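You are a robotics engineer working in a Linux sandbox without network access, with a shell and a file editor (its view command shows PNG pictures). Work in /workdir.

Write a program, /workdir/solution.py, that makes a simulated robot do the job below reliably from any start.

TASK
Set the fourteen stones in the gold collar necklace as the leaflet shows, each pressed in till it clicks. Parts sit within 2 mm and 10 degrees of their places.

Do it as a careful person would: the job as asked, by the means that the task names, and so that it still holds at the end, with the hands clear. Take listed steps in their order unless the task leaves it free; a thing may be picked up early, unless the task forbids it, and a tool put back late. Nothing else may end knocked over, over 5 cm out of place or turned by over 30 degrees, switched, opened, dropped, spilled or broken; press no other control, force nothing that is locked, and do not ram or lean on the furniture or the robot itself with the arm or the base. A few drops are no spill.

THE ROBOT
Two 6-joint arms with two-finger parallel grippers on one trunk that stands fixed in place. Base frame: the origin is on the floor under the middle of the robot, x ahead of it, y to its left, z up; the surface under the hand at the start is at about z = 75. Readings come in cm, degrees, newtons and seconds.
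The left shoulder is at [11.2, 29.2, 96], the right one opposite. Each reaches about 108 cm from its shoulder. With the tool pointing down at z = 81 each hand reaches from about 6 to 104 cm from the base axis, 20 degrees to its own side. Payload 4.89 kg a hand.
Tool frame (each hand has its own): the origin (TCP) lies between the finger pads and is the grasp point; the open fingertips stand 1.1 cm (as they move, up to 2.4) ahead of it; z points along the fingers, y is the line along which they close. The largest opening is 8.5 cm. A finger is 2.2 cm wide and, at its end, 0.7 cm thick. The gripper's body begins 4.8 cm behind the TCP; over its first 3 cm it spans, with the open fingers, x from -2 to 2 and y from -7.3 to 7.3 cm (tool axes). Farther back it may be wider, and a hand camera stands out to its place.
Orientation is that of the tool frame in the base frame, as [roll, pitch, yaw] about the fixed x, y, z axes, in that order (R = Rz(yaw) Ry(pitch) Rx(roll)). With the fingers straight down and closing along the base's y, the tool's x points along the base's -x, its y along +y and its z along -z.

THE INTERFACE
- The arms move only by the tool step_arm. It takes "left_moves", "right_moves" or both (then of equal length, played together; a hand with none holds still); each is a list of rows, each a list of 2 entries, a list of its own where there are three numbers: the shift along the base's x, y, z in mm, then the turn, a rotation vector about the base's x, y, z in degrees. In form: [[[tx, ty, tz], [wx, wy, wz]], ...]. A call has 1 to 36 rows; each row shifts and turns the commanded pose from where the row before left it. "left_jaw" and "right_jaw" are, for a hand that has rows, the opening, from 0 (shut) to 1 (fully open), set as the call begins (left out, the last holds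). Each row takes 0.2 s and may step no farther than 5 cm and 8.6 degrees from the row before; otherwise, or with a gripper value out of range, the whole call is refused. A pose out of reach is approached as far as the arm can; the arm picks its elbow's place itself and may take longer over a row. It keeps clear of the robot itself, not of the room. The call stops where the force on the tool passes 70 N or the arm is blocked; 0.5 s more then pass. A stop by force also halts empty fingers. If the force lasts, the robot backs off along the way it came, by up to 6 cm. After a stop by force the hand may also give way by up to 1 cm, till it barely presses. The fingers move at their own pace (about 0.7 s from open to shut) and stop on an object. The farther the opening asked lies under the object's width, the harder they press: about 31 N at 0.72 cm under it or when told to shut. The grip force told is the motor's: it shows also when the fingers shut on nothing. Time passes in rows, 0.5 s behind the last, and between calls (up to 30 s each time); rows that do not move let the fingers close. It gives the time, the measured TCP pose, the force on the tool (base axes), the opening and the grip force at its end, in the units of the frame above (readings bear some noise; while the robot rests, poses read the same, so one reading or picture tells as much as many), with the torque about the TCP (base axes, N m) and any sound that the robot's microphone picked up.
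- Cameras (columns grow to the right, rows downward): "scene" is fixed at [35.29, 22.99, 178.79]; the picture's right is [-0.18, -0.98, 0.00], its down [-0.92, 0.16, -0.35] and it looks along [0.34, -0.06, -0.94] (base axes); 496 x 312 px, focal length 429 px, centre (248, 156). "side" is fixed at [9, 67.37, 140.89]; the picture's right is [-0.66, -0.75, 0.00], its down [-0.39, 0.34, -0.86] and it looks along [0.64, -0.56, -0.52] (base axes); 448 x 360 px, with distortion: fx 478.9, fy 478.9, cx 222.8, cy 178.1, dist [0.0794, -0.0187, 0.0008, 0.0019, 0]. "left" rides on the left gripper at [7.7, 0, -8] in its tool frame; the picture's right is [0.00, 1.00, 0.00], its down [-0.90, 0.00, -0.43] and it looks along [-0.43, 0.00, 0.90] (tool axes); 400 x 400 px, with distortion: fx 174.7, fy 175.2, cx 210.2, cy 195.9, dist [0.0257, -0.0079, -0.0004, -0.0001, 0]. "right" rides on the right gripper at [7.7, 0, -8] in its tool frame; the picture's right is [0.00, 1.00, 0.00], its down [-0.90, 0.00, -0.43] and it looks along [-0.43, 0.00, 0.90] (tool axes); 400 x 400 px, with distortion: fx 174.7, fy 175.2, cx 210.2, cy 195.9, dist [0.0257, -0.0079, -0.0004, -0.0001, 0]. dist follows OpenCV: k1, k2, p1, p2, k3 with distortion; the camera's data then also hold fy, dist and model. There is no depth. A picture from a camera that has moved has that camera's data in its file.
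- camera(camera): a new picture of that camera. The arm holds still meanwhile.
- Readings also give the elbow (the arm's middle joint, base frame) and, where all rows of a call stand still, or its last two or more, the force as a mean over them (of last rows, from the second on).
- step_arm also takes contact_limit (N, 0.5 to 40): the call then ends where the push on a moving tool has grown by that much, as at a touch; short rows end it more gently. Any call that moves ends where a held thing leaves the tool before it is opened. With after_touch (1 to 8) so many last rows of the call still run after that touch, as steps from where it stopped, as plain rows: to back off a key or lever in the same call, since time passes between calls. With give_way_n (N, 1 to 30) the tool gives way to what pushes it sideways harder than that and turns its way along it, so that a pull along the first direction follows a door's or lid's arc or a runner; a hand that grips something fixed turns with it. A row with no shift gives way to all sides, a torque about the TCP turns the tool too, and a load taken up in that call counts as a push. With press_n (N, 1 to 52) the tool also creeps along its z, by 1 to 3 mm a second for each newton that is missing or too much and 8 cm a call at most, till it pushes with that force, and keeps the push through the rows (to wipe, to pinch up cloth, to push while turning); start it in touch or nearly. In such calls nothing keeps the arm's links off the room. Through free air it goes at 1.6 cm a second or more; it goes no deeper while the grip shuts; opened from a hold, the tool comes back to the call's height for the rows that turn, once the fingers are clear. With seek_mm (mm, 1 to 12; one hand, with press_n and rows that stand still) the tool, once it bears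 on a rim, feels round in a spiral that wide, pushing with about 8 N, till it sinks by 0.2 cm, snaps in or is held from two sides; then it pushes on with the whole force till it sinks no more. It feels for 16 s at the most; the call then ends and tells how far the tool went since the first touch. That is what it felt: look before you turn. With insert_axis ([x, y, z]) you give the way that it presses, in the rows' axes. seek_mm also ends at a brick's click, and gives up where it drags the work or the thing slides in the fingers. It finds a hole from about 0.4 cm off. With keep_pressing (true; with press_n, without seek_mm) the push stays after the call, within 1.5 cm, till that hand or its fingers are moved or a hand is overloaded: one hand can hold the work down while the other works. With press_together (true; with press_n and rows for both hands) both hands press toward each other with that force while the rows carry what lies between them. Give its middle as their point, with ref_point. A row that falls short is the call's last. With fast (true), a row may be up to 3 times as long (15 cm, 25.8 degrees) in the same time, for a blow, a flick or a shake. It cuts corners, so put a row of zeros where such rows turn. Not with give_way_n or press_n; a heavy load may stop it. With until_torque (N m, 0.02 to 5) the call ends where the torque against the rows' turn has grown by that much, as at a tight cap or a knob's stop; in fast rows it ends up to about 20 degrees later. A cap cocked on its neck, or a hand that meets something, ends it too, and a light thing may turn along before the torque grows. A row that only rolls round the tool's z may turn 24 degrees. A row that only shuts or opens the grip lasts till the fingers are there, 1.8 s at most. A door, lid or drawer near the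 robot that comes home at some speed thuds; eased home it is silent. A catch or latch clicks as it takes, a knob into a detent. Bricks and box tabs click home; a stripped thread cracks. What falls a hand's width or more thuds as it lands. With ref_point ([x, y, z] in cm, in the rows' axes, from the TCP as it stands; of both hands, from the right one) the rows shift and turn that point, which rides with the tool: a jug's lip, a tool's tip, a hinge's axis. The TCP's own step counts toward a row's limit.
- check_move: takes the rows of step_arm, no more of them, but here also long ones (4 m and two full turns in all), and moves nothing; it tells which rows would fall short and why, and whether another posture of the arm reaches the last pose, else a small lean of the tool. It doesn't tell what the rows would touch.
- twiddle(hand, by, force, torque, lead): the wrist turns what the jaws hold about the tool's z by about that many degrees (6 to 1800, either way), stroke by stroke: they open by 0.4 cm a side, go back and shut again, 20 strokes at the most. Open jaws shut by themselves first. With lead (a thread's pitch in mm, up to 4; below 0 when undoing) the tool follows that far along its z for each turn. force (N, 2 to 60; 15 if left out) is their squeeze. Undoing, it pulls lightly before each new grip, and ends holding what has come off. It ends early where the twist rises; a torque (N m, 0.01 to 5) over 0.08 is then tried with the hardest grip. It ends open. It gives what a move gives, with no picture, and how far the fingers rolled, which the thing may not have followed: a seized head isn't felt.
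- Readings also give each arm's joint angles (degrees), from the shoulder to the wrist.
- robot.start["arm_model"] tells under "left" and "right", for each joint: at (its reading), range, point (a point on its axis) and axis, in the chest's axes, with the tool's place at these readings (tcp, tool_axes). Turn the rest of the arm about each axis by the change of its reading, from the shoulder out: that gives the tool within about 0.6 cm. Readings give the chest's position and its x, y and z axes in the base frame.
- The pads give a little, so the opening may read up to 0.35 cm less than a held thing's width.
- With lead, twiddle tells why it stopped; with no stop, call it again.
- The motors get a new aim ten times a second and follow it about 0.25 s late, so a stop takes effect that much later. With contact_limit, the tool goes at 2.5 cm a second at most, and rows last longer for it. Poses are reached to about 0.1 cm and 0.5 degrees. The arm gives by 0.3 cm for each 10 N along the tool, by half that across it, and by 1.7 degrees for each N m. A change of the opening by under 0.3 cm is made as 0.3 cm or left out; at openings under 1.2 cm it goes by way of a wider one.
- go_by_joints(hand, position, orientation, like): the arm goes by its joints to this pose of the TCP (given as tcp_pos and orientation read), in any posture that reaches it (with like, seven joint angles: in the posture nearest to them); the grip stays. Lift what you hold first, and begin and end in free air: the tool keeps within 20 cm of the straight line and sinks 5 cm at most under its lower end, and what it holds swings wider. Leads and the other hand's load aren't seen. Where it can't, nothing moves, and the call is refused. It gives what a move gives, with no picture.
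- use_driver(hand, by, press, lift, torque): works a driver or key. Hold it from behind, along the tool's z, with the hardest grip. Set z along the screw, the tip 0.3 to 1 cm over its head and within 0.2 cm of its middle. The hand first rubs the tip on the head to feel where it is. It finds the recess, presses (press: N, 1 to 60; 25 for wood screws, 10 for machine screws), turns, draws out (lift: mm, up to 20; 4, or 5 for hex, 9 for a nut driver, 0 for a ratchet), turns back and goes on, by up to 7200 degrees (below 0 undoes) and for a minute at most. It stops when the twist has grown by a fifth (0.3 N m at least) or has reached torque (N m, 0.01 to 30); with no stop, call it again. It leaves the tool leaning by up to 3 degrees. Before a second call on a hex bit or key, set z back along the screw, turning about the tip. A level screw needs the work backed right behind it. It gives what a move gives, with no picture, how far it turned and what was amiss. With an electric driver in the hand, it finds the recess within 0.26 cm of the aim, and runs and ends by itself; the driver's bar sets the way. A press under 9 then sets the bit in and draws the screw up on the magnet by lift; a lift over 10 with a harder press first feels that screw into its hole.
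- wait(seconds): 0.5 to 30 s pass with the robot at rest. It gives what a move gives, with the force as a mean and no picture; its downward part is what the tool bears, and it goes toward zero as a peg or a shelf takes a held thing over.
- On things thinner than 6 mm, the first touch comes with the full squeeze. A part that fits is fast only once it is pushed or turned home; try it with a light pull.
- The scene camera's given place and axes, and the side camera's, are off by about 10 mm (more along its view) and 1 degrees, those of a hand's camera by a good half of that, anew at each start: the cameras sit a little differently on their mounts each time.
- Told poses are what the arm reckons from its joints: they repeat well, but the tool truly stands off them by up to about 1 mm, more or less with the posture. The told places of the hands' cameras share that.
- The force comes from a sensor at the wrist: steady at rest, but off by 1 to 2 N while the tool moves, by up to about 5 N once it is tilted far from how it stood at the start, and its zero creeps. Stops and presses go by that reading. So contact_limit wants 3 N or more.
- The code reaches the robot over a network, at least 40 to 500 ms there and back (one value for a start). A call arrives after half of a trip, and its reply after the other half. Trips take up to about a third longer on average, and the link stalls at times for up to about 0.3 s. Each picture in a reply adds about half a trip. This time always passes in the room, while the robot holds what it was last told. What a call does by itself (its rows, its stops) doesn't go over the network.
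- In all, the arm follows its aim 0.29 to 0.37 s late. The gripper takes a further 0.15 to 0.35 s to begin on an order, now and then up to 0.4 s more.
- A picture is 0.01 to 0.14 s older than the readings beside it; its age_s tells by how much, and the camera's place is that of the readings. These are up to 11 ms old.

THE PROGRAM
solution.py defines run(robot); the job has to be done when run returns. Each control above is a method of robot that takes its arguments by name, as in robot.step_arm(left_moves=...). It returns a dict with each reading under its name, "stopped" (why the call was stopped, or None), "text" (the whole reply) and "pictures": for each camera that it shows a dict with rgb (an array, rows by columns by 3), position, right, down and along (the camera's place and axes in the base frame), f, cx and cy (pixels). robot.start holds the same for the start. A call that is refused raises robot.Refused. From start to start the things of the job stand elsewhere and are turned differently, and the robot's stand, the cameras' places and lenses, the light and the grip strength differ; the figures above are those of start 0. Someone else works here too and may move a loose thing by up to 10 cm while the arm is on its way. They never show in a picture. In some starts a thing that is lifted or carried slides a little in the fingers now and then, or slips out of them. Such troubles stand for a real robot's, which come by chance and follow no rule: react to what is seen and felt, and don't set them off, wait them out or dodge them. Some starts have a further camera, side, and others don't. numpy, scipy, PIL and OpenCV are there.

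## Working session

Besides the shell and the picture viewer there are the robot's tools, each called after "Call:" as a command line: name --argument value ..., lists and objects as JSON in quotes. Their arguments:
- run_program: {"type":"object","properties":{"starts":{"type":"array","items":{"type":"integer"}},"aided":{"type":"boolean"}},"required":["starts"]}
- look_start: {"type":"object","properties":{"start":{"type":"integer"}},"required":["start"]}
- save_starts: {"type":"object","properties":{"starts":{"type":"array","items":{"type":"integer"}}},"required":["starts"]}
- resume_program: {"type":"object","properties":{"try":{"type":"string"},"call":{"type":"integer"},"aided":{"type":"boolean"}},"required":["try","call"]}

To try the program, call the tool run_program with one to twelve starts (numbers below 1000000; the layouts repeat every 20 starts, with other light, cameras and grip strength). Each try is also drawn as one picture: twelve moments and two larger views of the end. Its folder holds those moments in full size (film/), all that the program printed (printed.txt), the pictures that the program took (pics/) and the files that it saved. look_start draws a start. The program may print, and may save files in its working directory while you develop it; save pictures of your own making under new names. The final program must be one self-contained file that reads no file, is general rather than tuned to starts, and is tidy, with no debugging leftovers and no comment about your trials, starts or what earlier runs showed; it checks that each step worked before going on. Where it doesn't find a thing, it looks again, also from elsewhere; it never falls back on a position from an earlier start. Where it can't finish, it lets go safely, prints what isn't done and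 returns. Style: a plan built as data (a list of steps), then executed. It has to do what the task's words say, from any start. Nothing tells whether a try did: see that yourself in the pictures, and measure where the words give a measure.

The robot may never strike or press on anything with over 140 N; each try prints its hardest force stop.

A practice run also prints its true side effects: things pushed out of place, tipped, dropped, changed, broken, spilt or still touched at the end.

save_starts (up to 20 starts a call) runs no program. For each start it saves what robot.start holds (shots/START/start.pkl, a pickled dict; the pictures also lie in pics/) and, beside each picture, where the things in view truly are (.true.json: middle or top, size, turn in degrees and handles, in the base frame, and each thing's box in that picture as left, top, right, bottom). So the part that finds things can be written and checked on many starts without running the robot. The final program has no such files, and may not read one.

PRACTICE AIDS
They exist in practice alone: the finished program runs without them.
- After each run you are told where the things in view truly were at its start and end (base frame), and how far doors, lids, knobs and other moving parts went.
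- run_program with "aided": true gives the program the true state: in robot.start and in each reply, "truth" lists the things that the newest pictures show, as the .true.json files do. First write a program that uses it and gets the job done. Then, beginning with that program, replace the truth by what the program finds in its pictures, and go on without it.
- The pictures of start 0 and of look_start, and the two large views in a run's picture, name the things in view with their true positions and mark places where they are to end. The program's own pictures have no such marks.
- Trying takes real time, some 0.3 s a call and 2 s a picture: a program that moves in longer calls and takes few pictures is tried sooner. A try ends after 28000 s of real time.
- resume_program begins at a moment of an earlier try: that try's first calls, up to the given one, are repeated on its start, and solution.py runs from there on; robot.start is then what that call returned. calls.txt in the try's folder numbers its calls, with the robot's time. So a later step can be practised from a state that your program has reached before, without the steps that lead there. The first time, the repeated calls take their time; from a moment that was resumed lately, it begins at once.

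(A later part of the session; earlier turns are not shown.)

```bash
cd /workdir && sed -n 815,1300p solution.py
```

```text
LOOKOUTS = [(x, y, 0) for x in (-7, 3, -22) for y in (0, 10, -10, 20, -20, 32, -32)]


class Job:
    def __init__(self, robot):
        self.robot = robot
        self.hands = [Hand(robot, "left"), Hand(robot, "right")]
        self.hand = self.hands[0]           # the one at work; the other keeps out of its way
        self.cups = [Cup(kind, on_row(row, angle)) for step in LEAFLET for kind, row, angle in step]
        self.loose = []                     # the stones that wait their turn, as last seen
        self.variety = np.random.default_rng(0)     # keeps a second try from being the same as the first

    def plan(self):
        """The steps as (what is done, the method that does it, its arguments)."""
        steps = [("find the necklace", self.find_necklace, ())]
        for hand in self.hands:
            steps += [(f"true the {hand.name} hand's camera", self.true_camera, (hand,)),
                      (f"true the {hand.name} hand's height", self.true_height, (hand,)),
                      (f"look over the stones on the {hand.name}", self.survey, (hand,))]
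        steps += [("count the stones", self.count_stones, ())]
        steps += [(f"set the {cup}", self.set_stone, (cup,)) for cup in self.cups]
        return steps + [("make sure that all stones are home", self.press_over, ()),
                        ("look the necklace over", self.inspect, ())]

    # ---- what is known of the work

    @property
    def necklace(self):
        return self.hand.necklace

    def local(self, points):
        return self.necklace.inverse()(points)

    def frame(self):
        """The frame's cups, its pearls, and one slab for all its links."""
        links = np.vstack([circle(24) * NECK_RING] + [cup.place[:2] for cup in self.cups])
        solids = [cup.corners for cup in self.cups] + [prism(circle(8) * 0.25, -0.25, 0.25) + p for p in PEARLS]
        return [self.necklace(solid) for solid in solids + [prism(links, -1, LINK_Z)]]

    def stone_in(self, cup):
        return Stone(cup.kind, self.necklace * level(cup.place + SEAT_Z * UP))

    def stones(self, colours=HUES):
        stones = [self.stone_in(cup) for cup in self.cups if cup.done] + self.loose
        return [stone.corners for stone in stones if colour_of(stone.kind) in colours]

    def ground(self):
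        return [self.necklace(solid) for solid in GROUND]

    def obstacles(self):
        return Obstacles(self.frame() + self.stones() + self.ground())

    def lookalikes(self, colour):
        """The known things that have a colour. Gold and pale wood pass for yellow."""
        others = [cup.corners for cup in self.cups] + BOARD_EDGING if colour == "yellow" else []
        return self.stones([colour]) + [self.necklace(solid) for solid in others]

    def elbow_room(self, places):
        """How far the board is bare round each place, up to 4 cm."""
        places = at_height(places[:, :2], self.hand.board_z)
        room = Obstacles(self.frame() + self.stones()).clearance(places, 4)
        return np.minimum(room, -outside(BOARD, self.local(places)[:, :2]))

    def use(self, hand):
        for other in self.hands:
            if other is not hand:
                other.withdraw()
        self.hand = hand
        return hand

    def use_hand_for(self, *places):
        """Takes the hand on the first place's side, unless only the other one reaches all the places."""
        across = self.local(places[0])[1] + 3 * self.hand.side
        return self.use(max(self.hands, key=lambda hand: (
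            all(hand.reaches(level(place)) for place in places), hand.side * across)))

    # ---- looking

    def wide_views(self):
        yield from map(View, self.robot.start["pictures"].values())
        for hand in self.hands:
            hand.withdraw()
        for camera in self.robot.start["pictures"]:
            yield View(self.robot.camera(camera=camera)["pictures"][camera])
        for hand in self.hands:
            for across in (25, 0):
                self.use(hand).go(level([55, across * hand.side, TABLE_Z + 22]))
                yield hand.look()

    def find_necklace(self):
        for view in self.wide_views():
            score, pose = spot_necklace(view, self.cups, self.hand.board_z)
            if score > 0.55:
                for hand in self.hands:
                    hand.necklace = pose
                return
        raise Trouble("it shows in no camera")

    def necklace_views(self):
        hand = self.hand
        for height, yaw, pitch in NECKLACE_VIEWS:
            pose = level(hand.necklace(MIDDLE), yaw) * Pose(np.array([4.0, 0, height]), turn("y", pitch))
            if hand.reaches(pose) and hand.go(pose):
                yield hand.look()

    def true_camera(self, hand):
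        """Finds how the hand's camera sits, and the necklace exactly, from the pearls between the cups."""
        self.use(hand)
        sightings = []
        for view in self.necklace_views():
            found, pixels = match_pearls(view, hand.necklace, *((2, 8) if sightings else (5, 12)), 0.12)
            if len(found) >= 7:
                sightings.append((view, found, pixels))
                hand.mount, hand.necklace, error = fit_mount(sightings, hand.necklace)
            if len(sightings) == 5:
                break
        if len(sightings) < 3 or error > 0.6:
            raise Trouble("the pearls do not show well enough")

    def true_height(self, hand):
        """Finds how far the fingertips truly stand out, by a light touch on the neck form."""
        hand.go(level(hand.necklace([-2, 0, FORM_Z + 0.4])), 0)
        hand.press(5)
        error = hand.press(4) - FORM_Z + 0.04
        hand.rise(CARRY_Z)
        if abs(error) > 0.6:
            raise Trouble("the neck form is not felt where it is seen")
        hand.tips = hand.tips.raised(error)

    def track_necklace(self, view, shift=1.0, twist=6, least=4):
        """Follows the frame, which lies loose. Returns whether the view showed enough of its pearls."""
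        found, pixels = match_pearls(view, self.necklace, shift, twist, 0.03)
        if len(found) < least:
            return False
        pose, agreeing = fit_necklace(view, self.necklace, found, pixels)
        if agreeing >= least:
            self.hand.necklace = pose.raised(self.hand.board_z - pose.pos[2])
        return agreeing >= least

    def look_down_on(self, place):
        """A view from as nearly above a place as the hand gets."""
        hand = self.use_hand_for(place)
        poses = [Pose(np.array([place[0] + ahead, place[1], hand.board_z + 4]), turn("y", pitch))
                 for ahead in range(5, -30, -3) for pitch in (12, 0)]
        hand.go(next(filter(hand.reaches, poses), hand.home), FULL_OPENING)
        view = hand.look()
        self.track_necklace(view, least=7)
        return view

    def take_stock(self, view, colours=HUES):
        """Notes the stones that a view shows standing on the bare board."""
        frame = Obstacles(self.frame())
        for colour in colours:
            for stone in stones_in(view, colour, self.hand.board_z):
                known = [other for other in self.loose if gap(other.centre, stone.centre) < 1.2]
                bare = frame.clearance(stone.corners, 1).min() > 0 > outside(BOARD, self.local(stone.centre)[:2])
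                if bare and stone.misfit < min([GOOD_FIT] + [other.misfit + 0.05 for other in known]):
                    self.loose = [other for other in self.loose if other not in known] + [stone]

    def survey(self, hand):
        self.take_stock(self.look_down_on(hand.necklace([-7, 18 * hand.side, 0])))

    def count_stones(self):
        """Searches for the stones not yet seen. One that stays missing is searched for again in its turn."""
        for kind in KINDS:
            for _ in range(sum(cup.kind == kind for cup in self.cups) - sum(s.kind == kind for s in self.loose)):
                balance = sum(np.sign(self.local(stone.centre)[1]) for stone in self.loose)
                with suppress(Trouble):
                    self.loose.append(self.find(kind, self.necklace([-4, -15 if balance > 0 else 15, 0])))

    def examine(self, colour, place):
        """Looks at a place from several sides. Returns the stone of a colour that lies there, if any."""
        hand, views = self.hand, []
        swing = self.variety.uniform(-15, 15)
        over = [place[0], place[1], max(place[2] + 2.5, hand.board_z + CARRY_Z)]
        for yaw, pitch in STONE_VIEWS:
            pose = level(over, yaw + swing) * Pose(np.array([1.0, 0, 0]), turn("y", pitch))
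            if len(views) < 5 and hand.reaches(pose) and hand.go(pose, FULL_OPENING):
                views.append(hand.look())
                self.track_necklace(views[-1], least=7)
        views = [view.without(self.lookalikes(colour)) for view in views]
        for reach in (1.8, 1.0):
            sightings = sightings_near(place, colour, views, reach)
            if len(sightings) < 3:
                return None
            place = crossing(sightings)
        stone = fit_anyhow(colour, sightings)
        other = stone.overturned()
        if stone.pose.tilt > 1:
            other = retrace(other, [view for view, _ in sightings], ANYHOW)
        return min(stone, other, key=self.unlikelihood)

    def unlikelihood(self, stone):
        """Outlines hardly tell which face is up, but a stone neither floats nor sinks into the ground."""
        sunk = -Obstacles(self.ground()).clearance(stone.corners, 0).min()
        propped = Obstacles(self.frame()).clearance(at_height(stone.corners[:, :2], self.hand.board_z), 1).min() < 0
        return stone.misfit + sunk + (-0.2 if propped else 0.5) * stone.centre[2]

    def patches(self, view, colour, near):
        """The places of what may be an unknown stone of a colour, the most likely first."""
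        view, found = view.without(self.lookalikes(colour)), []
        turns = Rotation.random(600, 0).as_matrix()
        for outline in outlines(view, colour, self.hand.board_z):
            place = view.on_plane(middle_of(outline), self.hand.board_z + 0.6)[0]
            on_board = outside(BOARD, self.local(place)[:2]) < 0.3
            if not on_board:
                place = view.on_plane(middle_of(outline), place[2] - BOARD_THICKNESS)[0]
            if gap(place, view.pose.pos) < SIGHT and self.local(place)[0] < BOARD[:, 0].max() + 3:
                misfit = min(fit_stone(kind, place, [(view, outline)], turns, [1, 1, 0.2, 60, 60, 60]).misfit
                             for kind in kinds_of(colour))
                if misfit < 0.5 or (on_board and (colour != "yellow" or misfit < GOOD_FIT)):
                    found.append((misfit + 0.03 * gap(place, near) - on_board, place))
        return [place for _, place in sorted(found, key=lambda patch: patch[0])]

    def feel_in_cups(self, kind, near, reach):
        """Feels for a stone in the open cups round a place, where a yellow one does not show against the gold."""
        for cup in sorted(self.cups, key=lambda cup: gap(self.necklace(cup.place), near)):
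            if not cup.done and gap(self.necklace(cup.place), near) < reach:
                hand = self.use_hand_for(self.necklace(cup.place))
                middle = hand.necklace * level(cup.place + [cut_of(cup.kind).waist, 0, 0.4])
                height = self.touch(middle, 0.8)
                hand.rise(CARRY_Z)
                if height > 1.0:
                    return Stone(kind, middle)
        return None

    def find(self, kind, near):
        """Searches for a stone, from the place where it was last outward."""
        colour = colour_of(kind)
        near = np.r_[near[:2], self.hand.board_z]
        for limit, reach in ((GOOD_FIT, 5), (POOR_FIT, 40)):
            examined = []
            for lookout in [near] + sorted(self.necklace(LOOKOUTS), key=lambda place: gap(place, near)):
                view = self.look_down_on(lookout)
                self.take_stock(view, set(HUES) - {colour})
                for place in self.patches(view, colour, near):
                    if all(gap(place, other) > 1 for other in examined):
                        examined.append(place)
                        stone = self.examine(colour, place)
                        if stone and stone.misfit < limit:
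                            if stone.kind == kind:
                                return stone
                            self.loose.append(stone)
                if lookout is near and colour == "yellow" and (stone := self.feel_in_cups(kind, near, reach)):
                    return stone
            self.loose = [stone for stone in self.loose if colour_of(stone.kind) != colour or stone.kind == kind]
        raise Trouble(f"no {kind} stone is to be found")

    def confirm(self, stone, cup):
        """Looks at a stone from where the hand would take it. Returns it if it still stands there."""
        hand = self.use_hand_for(stone.centre, self.necklace(cup.place))
        grip = self.setting_grip(stone, cup)
        if not grip or not hand.go((stone.pose * grip.pose).raised(CARRY_Z - GRIP_Z), 4.0):
            return None
        view = hand.look()
        for seen in stones_in(view, colour_of(stone.kind), hand.board_z):
            if seen.kind == stone.kind and seen.misfit < GOOD_FIT and gap(seen.centre, stone.centre) < 0.4:
                self.take_stock(view)
                return seen
        return None

    def inspect(self):
        unseen = list(self.cups)
        for view in self.necklace_views():
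            for cup in list(unseen):
                pixel = view.project(self.necklace(cup.place + STONE_HEIGHT * UP))
                if view.shows(pixel) and sample(view.mask(colour_of(cup.kind)), pixel + 3 * circle(8)[None]).any():
                    unseen.remove(cup)
            if not unseen:
                return
        raise Trouble("not seen in its cup: " + ", ".join(map(str, unseen)))

    # ---- handling

    def take(self, stone, grip):
        """Closes the fingers on a stone and lifts it. Returns whether it came along."""
        hand, pose, obstacles = self.hand, stone.pose * grip.pose, self.obstacles()
        opening = max(grip.width + np.array([1.0, 0.8, 0.6]),
                      key=lambda wide: round(obstacles.clearance(pose(finger_points(wide)), 0.15).min(), 2))
        line = pose.rot[:, 1]
        if hand.go(Pose(pose.pos + 1.2 * (UP - line * line[2]), pose.rot), opening):
            above = hand.lower(pose)
            if abs(above) > 0.07 and not hand.reply["stopped"]:
                hand.lower(hand.pose.raised(-0.7 * above))
            if hand.pose.pos[2] < pose.pos[2] + 0.3:
                hand.grip(grip.width - SQUEEZE)
                if not hand.holds:
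                    hand.grip(grip.width - 3 * SQUEEZE)
        hand.rise(CARRY_Z)
        return hand.holds

    def put_down(self, held, pitch=0.0):
        """Puts the stone that the hand holds on a bare patch of the board, with the hand at a pitch."""
        hand = self.hand
        places = self.necklace([(x, y * hand.side, 0) for x in np.arange(-11, 3, 0.5) for y in np.arange(10, 22, 0.5)])
        merits = self.elbow_room(places) - 0.04 * np.linalg.norm(places - hand.pose.pos, axis=1)
        lean = turn("y", pitch)
        height = max(0.03 - (held.corners @ lean[2]).min(), PAD_HALF_WIDTH * abs(lean[2, 0]) + 0.1)
        centred = Pose(np.r_[-(lean @ held.centre)[:2], height], lean)
        yaws = hand.pose.yaw + np.array(sorted(range(-180, 180, 10), key=abs))
        poses = (level(place, yaw) * centred for place in places[np.argsort(-merits)] for yaw in yaws)
        pose = next(filter(hand.reaches, poses), None)
        if pose is None:
            raise Trouble("there is no room to put the stone down")
        if hand.go(pose.raised(CARRY_Z - height)) and hand.move(pose.raised(0.7), pace=1.0):
            hand.lower(pose)
        elif hand.holds:
            raise Trouble("the hand is held up on its way")
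        hand.grip(hand.reading("width") + 2 * RELEASE)
        hand.rise(CARRY_Z + 1)

    def stand_up(self, stone):
        """Takes a stone that lies badly to the bare board, and turns it as far upright as one grip can."""
        urge = 1.5 if self.elbow_room(stone.centre[None])[0] > 2 else 0.4
        grip = min(righting_grips(stone, self.obstacles(), self.hand, urge), default=None,
                   key=lambda grip: grip.drawback + self.variety.uniform(0, 0.1))
        if grip is None:
            raise Trouble("the stone lies out of reach")
        held = Stone(stone.kind, grip.pose.inverse())
        if self.take(stone, grip):
            self.put_down(held, grip.put)

    def setting_grip(self, stone, cup):
        """The grip that leaves the fingers the most room at a stone and at its cup, if it stands free."""
        hand = self.hand
        if stone.pose.tilt > 1 or abs(stone.pose.pos[2] - hand.board_z) > 0.2:
            return None
        at_stone, at_cup = Obstacles(self.frame() + self.stones()), Obstacles(self.stones() + [self.necklace(FORM)])
        choices = []
        for grip in upright_grips(stone.kind):
            pick = stone.pose * grip.pose
            room = at_stone.clearance(pick(finger_points(grip.width + 0.8)), 0.35).min()
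            for yaw in range(0, 360, cut_of(cup.kind).period) if room > 0 and hand.reaches(pick) else ():
                seat = self.necklace * level(cup.place + SEAT_Z * UP, yaw) * grip.pose
                spare = at_cup.clearance(seat(finger_points(grip.width + RELEASE)), 0.35).min()
                blind = max(gap(seat([-4, 0, 0]), self.necklace(MIDDLE)) - 7, 0)
                drawback = grip.drawback - room - spare + 0.001 * (abs(pick.yaw) + abs(seat.yaw)) + 0.02 * blind
                if spare > -0.05 and hand.reaches(seat):
                    choices.append(Grip(grip.pose, grip.width, drawback, yaw))
        return min(choices, key=lambda grip: grip.drawback, default=None)

    def hover_over(self, seat, colour):
        """A pose near a seat at which the held stone shows against no thing of its own colour."""
        hand, lookalikes = self.hand, Obstacles(self.lookalikes(colour))
        seat = seat.raised(hand.board_z + CARRY_Z - seat.pos[2])
        poses = [seat * level([x, y, 0]) for x in (0, 1, 2, 3) for y in (0, -1.5, 1.5, -3, 3)]
        return max(poses, key=lambda pose: (
            hand.reaches(pose), lookalikes.clearance(pose([[2, 0, -2.6]]), 2.0)[0] - 0.15 * gap(pose.pos, seat.pos)))

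    def insert(self, stone, cup, grip):
        """Carries a stone that stands on the board to its cup and presses it in. Returns whether it is home."""
        hand, held = self.hand, Stone(stone.kind, grip.pose.inverse())

        def seat(height):
            return self.necklace * level(cup.place + height * UP, grip.put) * held.pose.inverse()
        if not self.take(Stone(stone.kind, stone.pose.raised(hand.board_z - stone.pose.pos[2])), grip):
            return False
        hand.go(self.hover_over(seat(0), colour_of(stone.kind)))
        if not hand.holds:
            return False
        view = hand.look()
        seen = fit_held(view, Stone(stone.kind, hand.pose * held.pose))
        slide = (hand.pose.inverse() * seen.pose).pos - held.pose.pos
        if np.linalg.norm(slide) < 0.45 and seen.misfit < POOR_FIT and abs(hand.reading("width") - grip.width) < 0.1:
            held.pose = Pose(held.pose.pos + slide, held.pose.rot)
        elif cup.regrips < 2:
            cup.regrips += 1
            self.put_down(held)
            return False
        if not (self.track_necklace(view) or any(self.track_necklace(v, 4, 30, 7) for v in self.necklace_views())):
            raise Trouble("the necklace no longer shows")
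        if hand.go(seat(RIM_Z + 0.9)):
            height = CATCH_Z - 0.15 + hand.lower(seat(CATCH_Z - 0.15))
            if hand.holds and height < RIM_Z + 0.25:
                return self.press_in(cup, on_rim=height > CATCH_Z + 0.1)
        hand.rise(CARRY_Z)
        if hand.holds:
            self.put_down(held)
        return False

    def press_in(self, cup, on_rim):
        """Presses the held stone into its cup and lets it go; where that is not enough, the fingertips press."""
        hand, clicks = self.hand, self.hand.clicks
        width = hand.grip(0)
        if on_rim:
            hand.press(24, seek_mm=3)
        for force in (24, 32):
            if hand.clicks <= clicks:
                hand.press(force)
        hand.ease()
        hand.grip(width + RELEASE)
        hand.rise(CARRY_Z)
        return hand.clicks > clicks or self.press_home(self.stone_in(cup), cup)

    def touch(self, place, lowest):
        """Feels down with shut fingertips over a place. Returns the height of what they meet, or the lowest."""
        hand = self.hand
        hand.go(place.raised(hand.board_z + CARRY_Z - place.pos[2]), 0)
        if hand.lower(place.raised(hand.board_z + lowest - place.pos[2])) < 0.15:
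            return lowest
        return hand.press(4)

    def press_home(self, stone, cup):
        """Presses on a stone with the fingertips, if it lies upright in its cup. Returns whether it is home."""
        hand, clicks, cut = self.hand, self.hand.clicks, cut_of(cup.kind)
        lie = self.necklace.inverse() * stone.pose
        if gap(lie.pos, cup.place) > 0.35 or lie.tilt > 15 or abs(wrap(lie.yaw, cut.period)) > 15:
            return False
        top = self.touch(self.necklace * level(cup.place + [cut.waist / 2, 0, 0]), 0.9)
        felt = lie.pos[2] + 0.85 * STONE_HEIGHT < top < CATCH_Z + STONE_HEIGHT + 0.13
        for force in (35, 50):
            if felt and hand.clicks <= clicks:
                hand.press(force)
        hand.rise(CARRY_Z)
        sunk = max(lie.pos[2] - 0.04, top - STONE_HEIGHT) < (SEAT_Z + CATCH_Z) / 2
        return hand.clicks > clicks or (felt and sunk)

    def set_stone(self, cup):
        place = self.necklace(cup.place)
        stone = min((stone for stone in self.loose if stone.kind == cup.kind), default=None,
                    key=lambda stone: gap(stone.centre, place))
        if stone:
            self.loose.remove(stone)
            place, stone = stone.centre, self.confirm(stone, cup)
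        for _ in range(ATTEMPTS):
            stone = stone or self.find(cup.kind, place)
            self.loose = [other for other in self.loose if gap(other.centre, stone.centre) > 1]
            grip = self.setting_grip(stone, cup)
            cup.done = self.insert(stone, cup, grip) if grip else self.press_home(stone, cup)
            if cup.done:
                return
            if not grip:
                self.stand_up(stone)
            place, stone = self.hand.pose.pos, None
        raise Trouble("it does not go in")

    def press_over(self):
        """Presses the stones once more, for as long as fewer clicks were heard than there are stones."""
        for cup in self.cups:
            if sum(hand.clicks for hand in self.hands) < len(self.cups):
                self.use_hand_for(self.necklace(cup.place))
                if not self.press_home(self.stone_in(cup), cup):
                    raise Trouble(f"the {cup} does not sit right")

    def stand_back(self):
        """Leaves nothing in the fingers and takes both hands away from the work."""
        hand = self.hand
        if hand.holds:
            hand.lower(hand.pose.raised(hand.board_z + GRIP_Z - hand.pose.pos[2]))
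            hand.grip(hand.reading("width") + RELEASE)
        for hand in self.hands:
            hand.withdraw()


def run(robot):
    job = Job(robot)
    steps = job.plan()
    for number, (name, action, arguments) in enumerate(steps):
        try:
            action(*arguments)
        except Exception as trouble:        # whatever it is, the hands still have to let go
            print(f"Could not {name}: {trouble}.")
            print("Not done:", "; ".join(step[0] for step in steps[number:]))
            break
    else:
        print("All fourteen stones are set.")
    job.stand_back()
```

```bash
cd /workdir && python3 -c "
from PIL import Image, ImageDraw
sets={'15614':['317_right','323_right','336_right','338_right'],'16735':['057_right','303_right','323_right','336_right'],'18977':['023_left','099_left','119_left','133_left']}
W=Image.new('RGB',(1920,1440))
for r,(s,ns) in enumerate(sets.items()):
    for c,n in enumerate(ns):
        im=Image.open(f'runs/015_start{s}/pics/{n}.png').convert('RGB').resize((480,480),Image.LANCZOS)
        ImageDraw.Draw(im).text((4,4),s+' '+n,fill=(255,255,0))
        W.paste(im,(c*480,r*480))
W.save('/tmp/chk015.png')
"
```

```text
(no output)
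```

View /tmp/chk015.png

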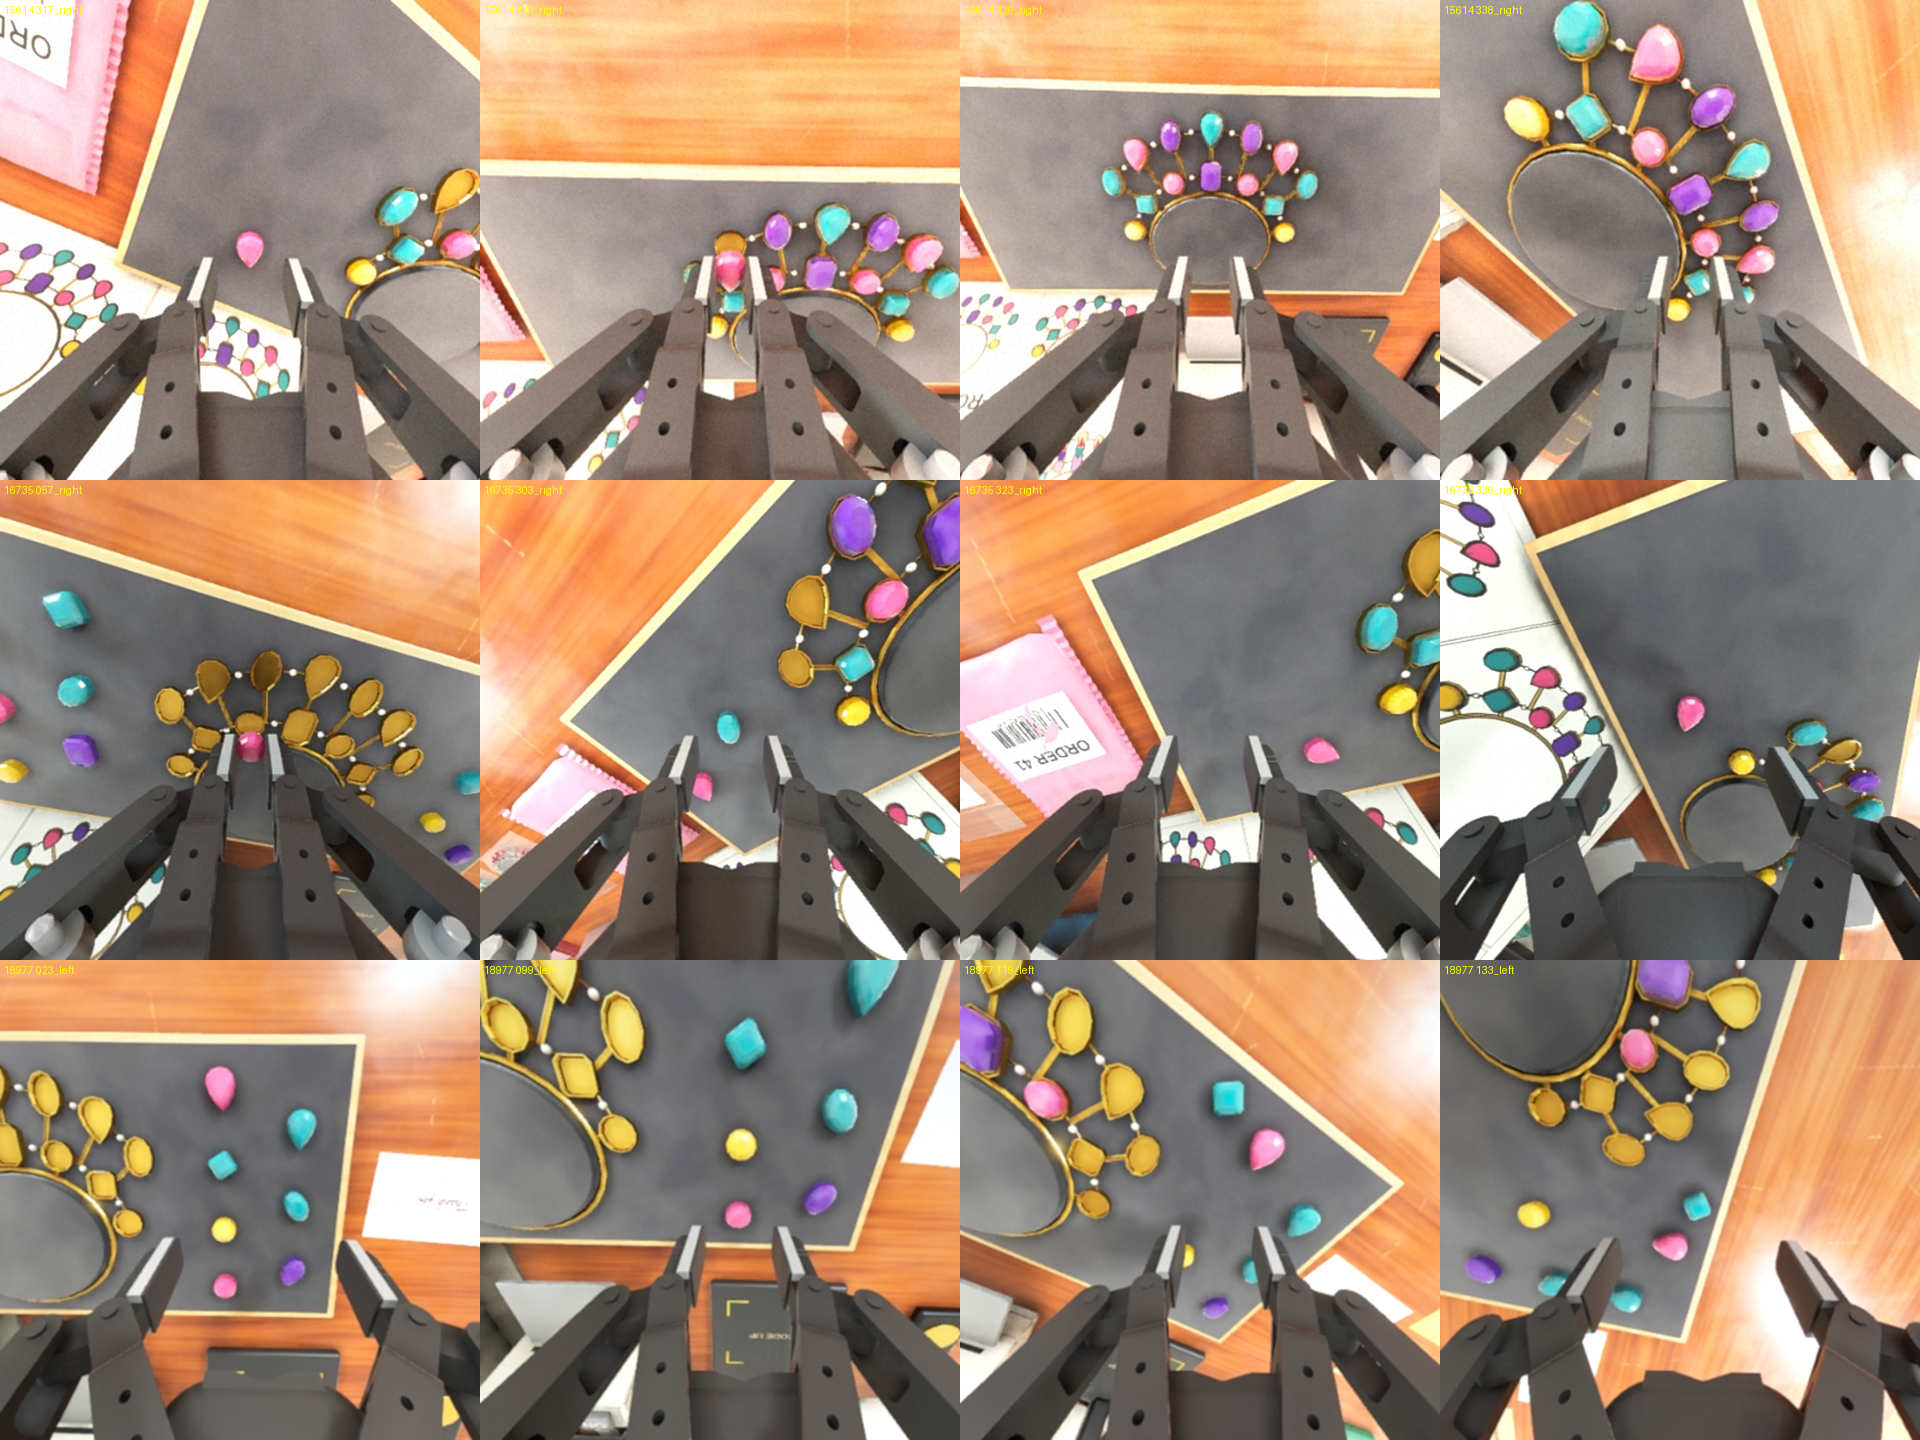

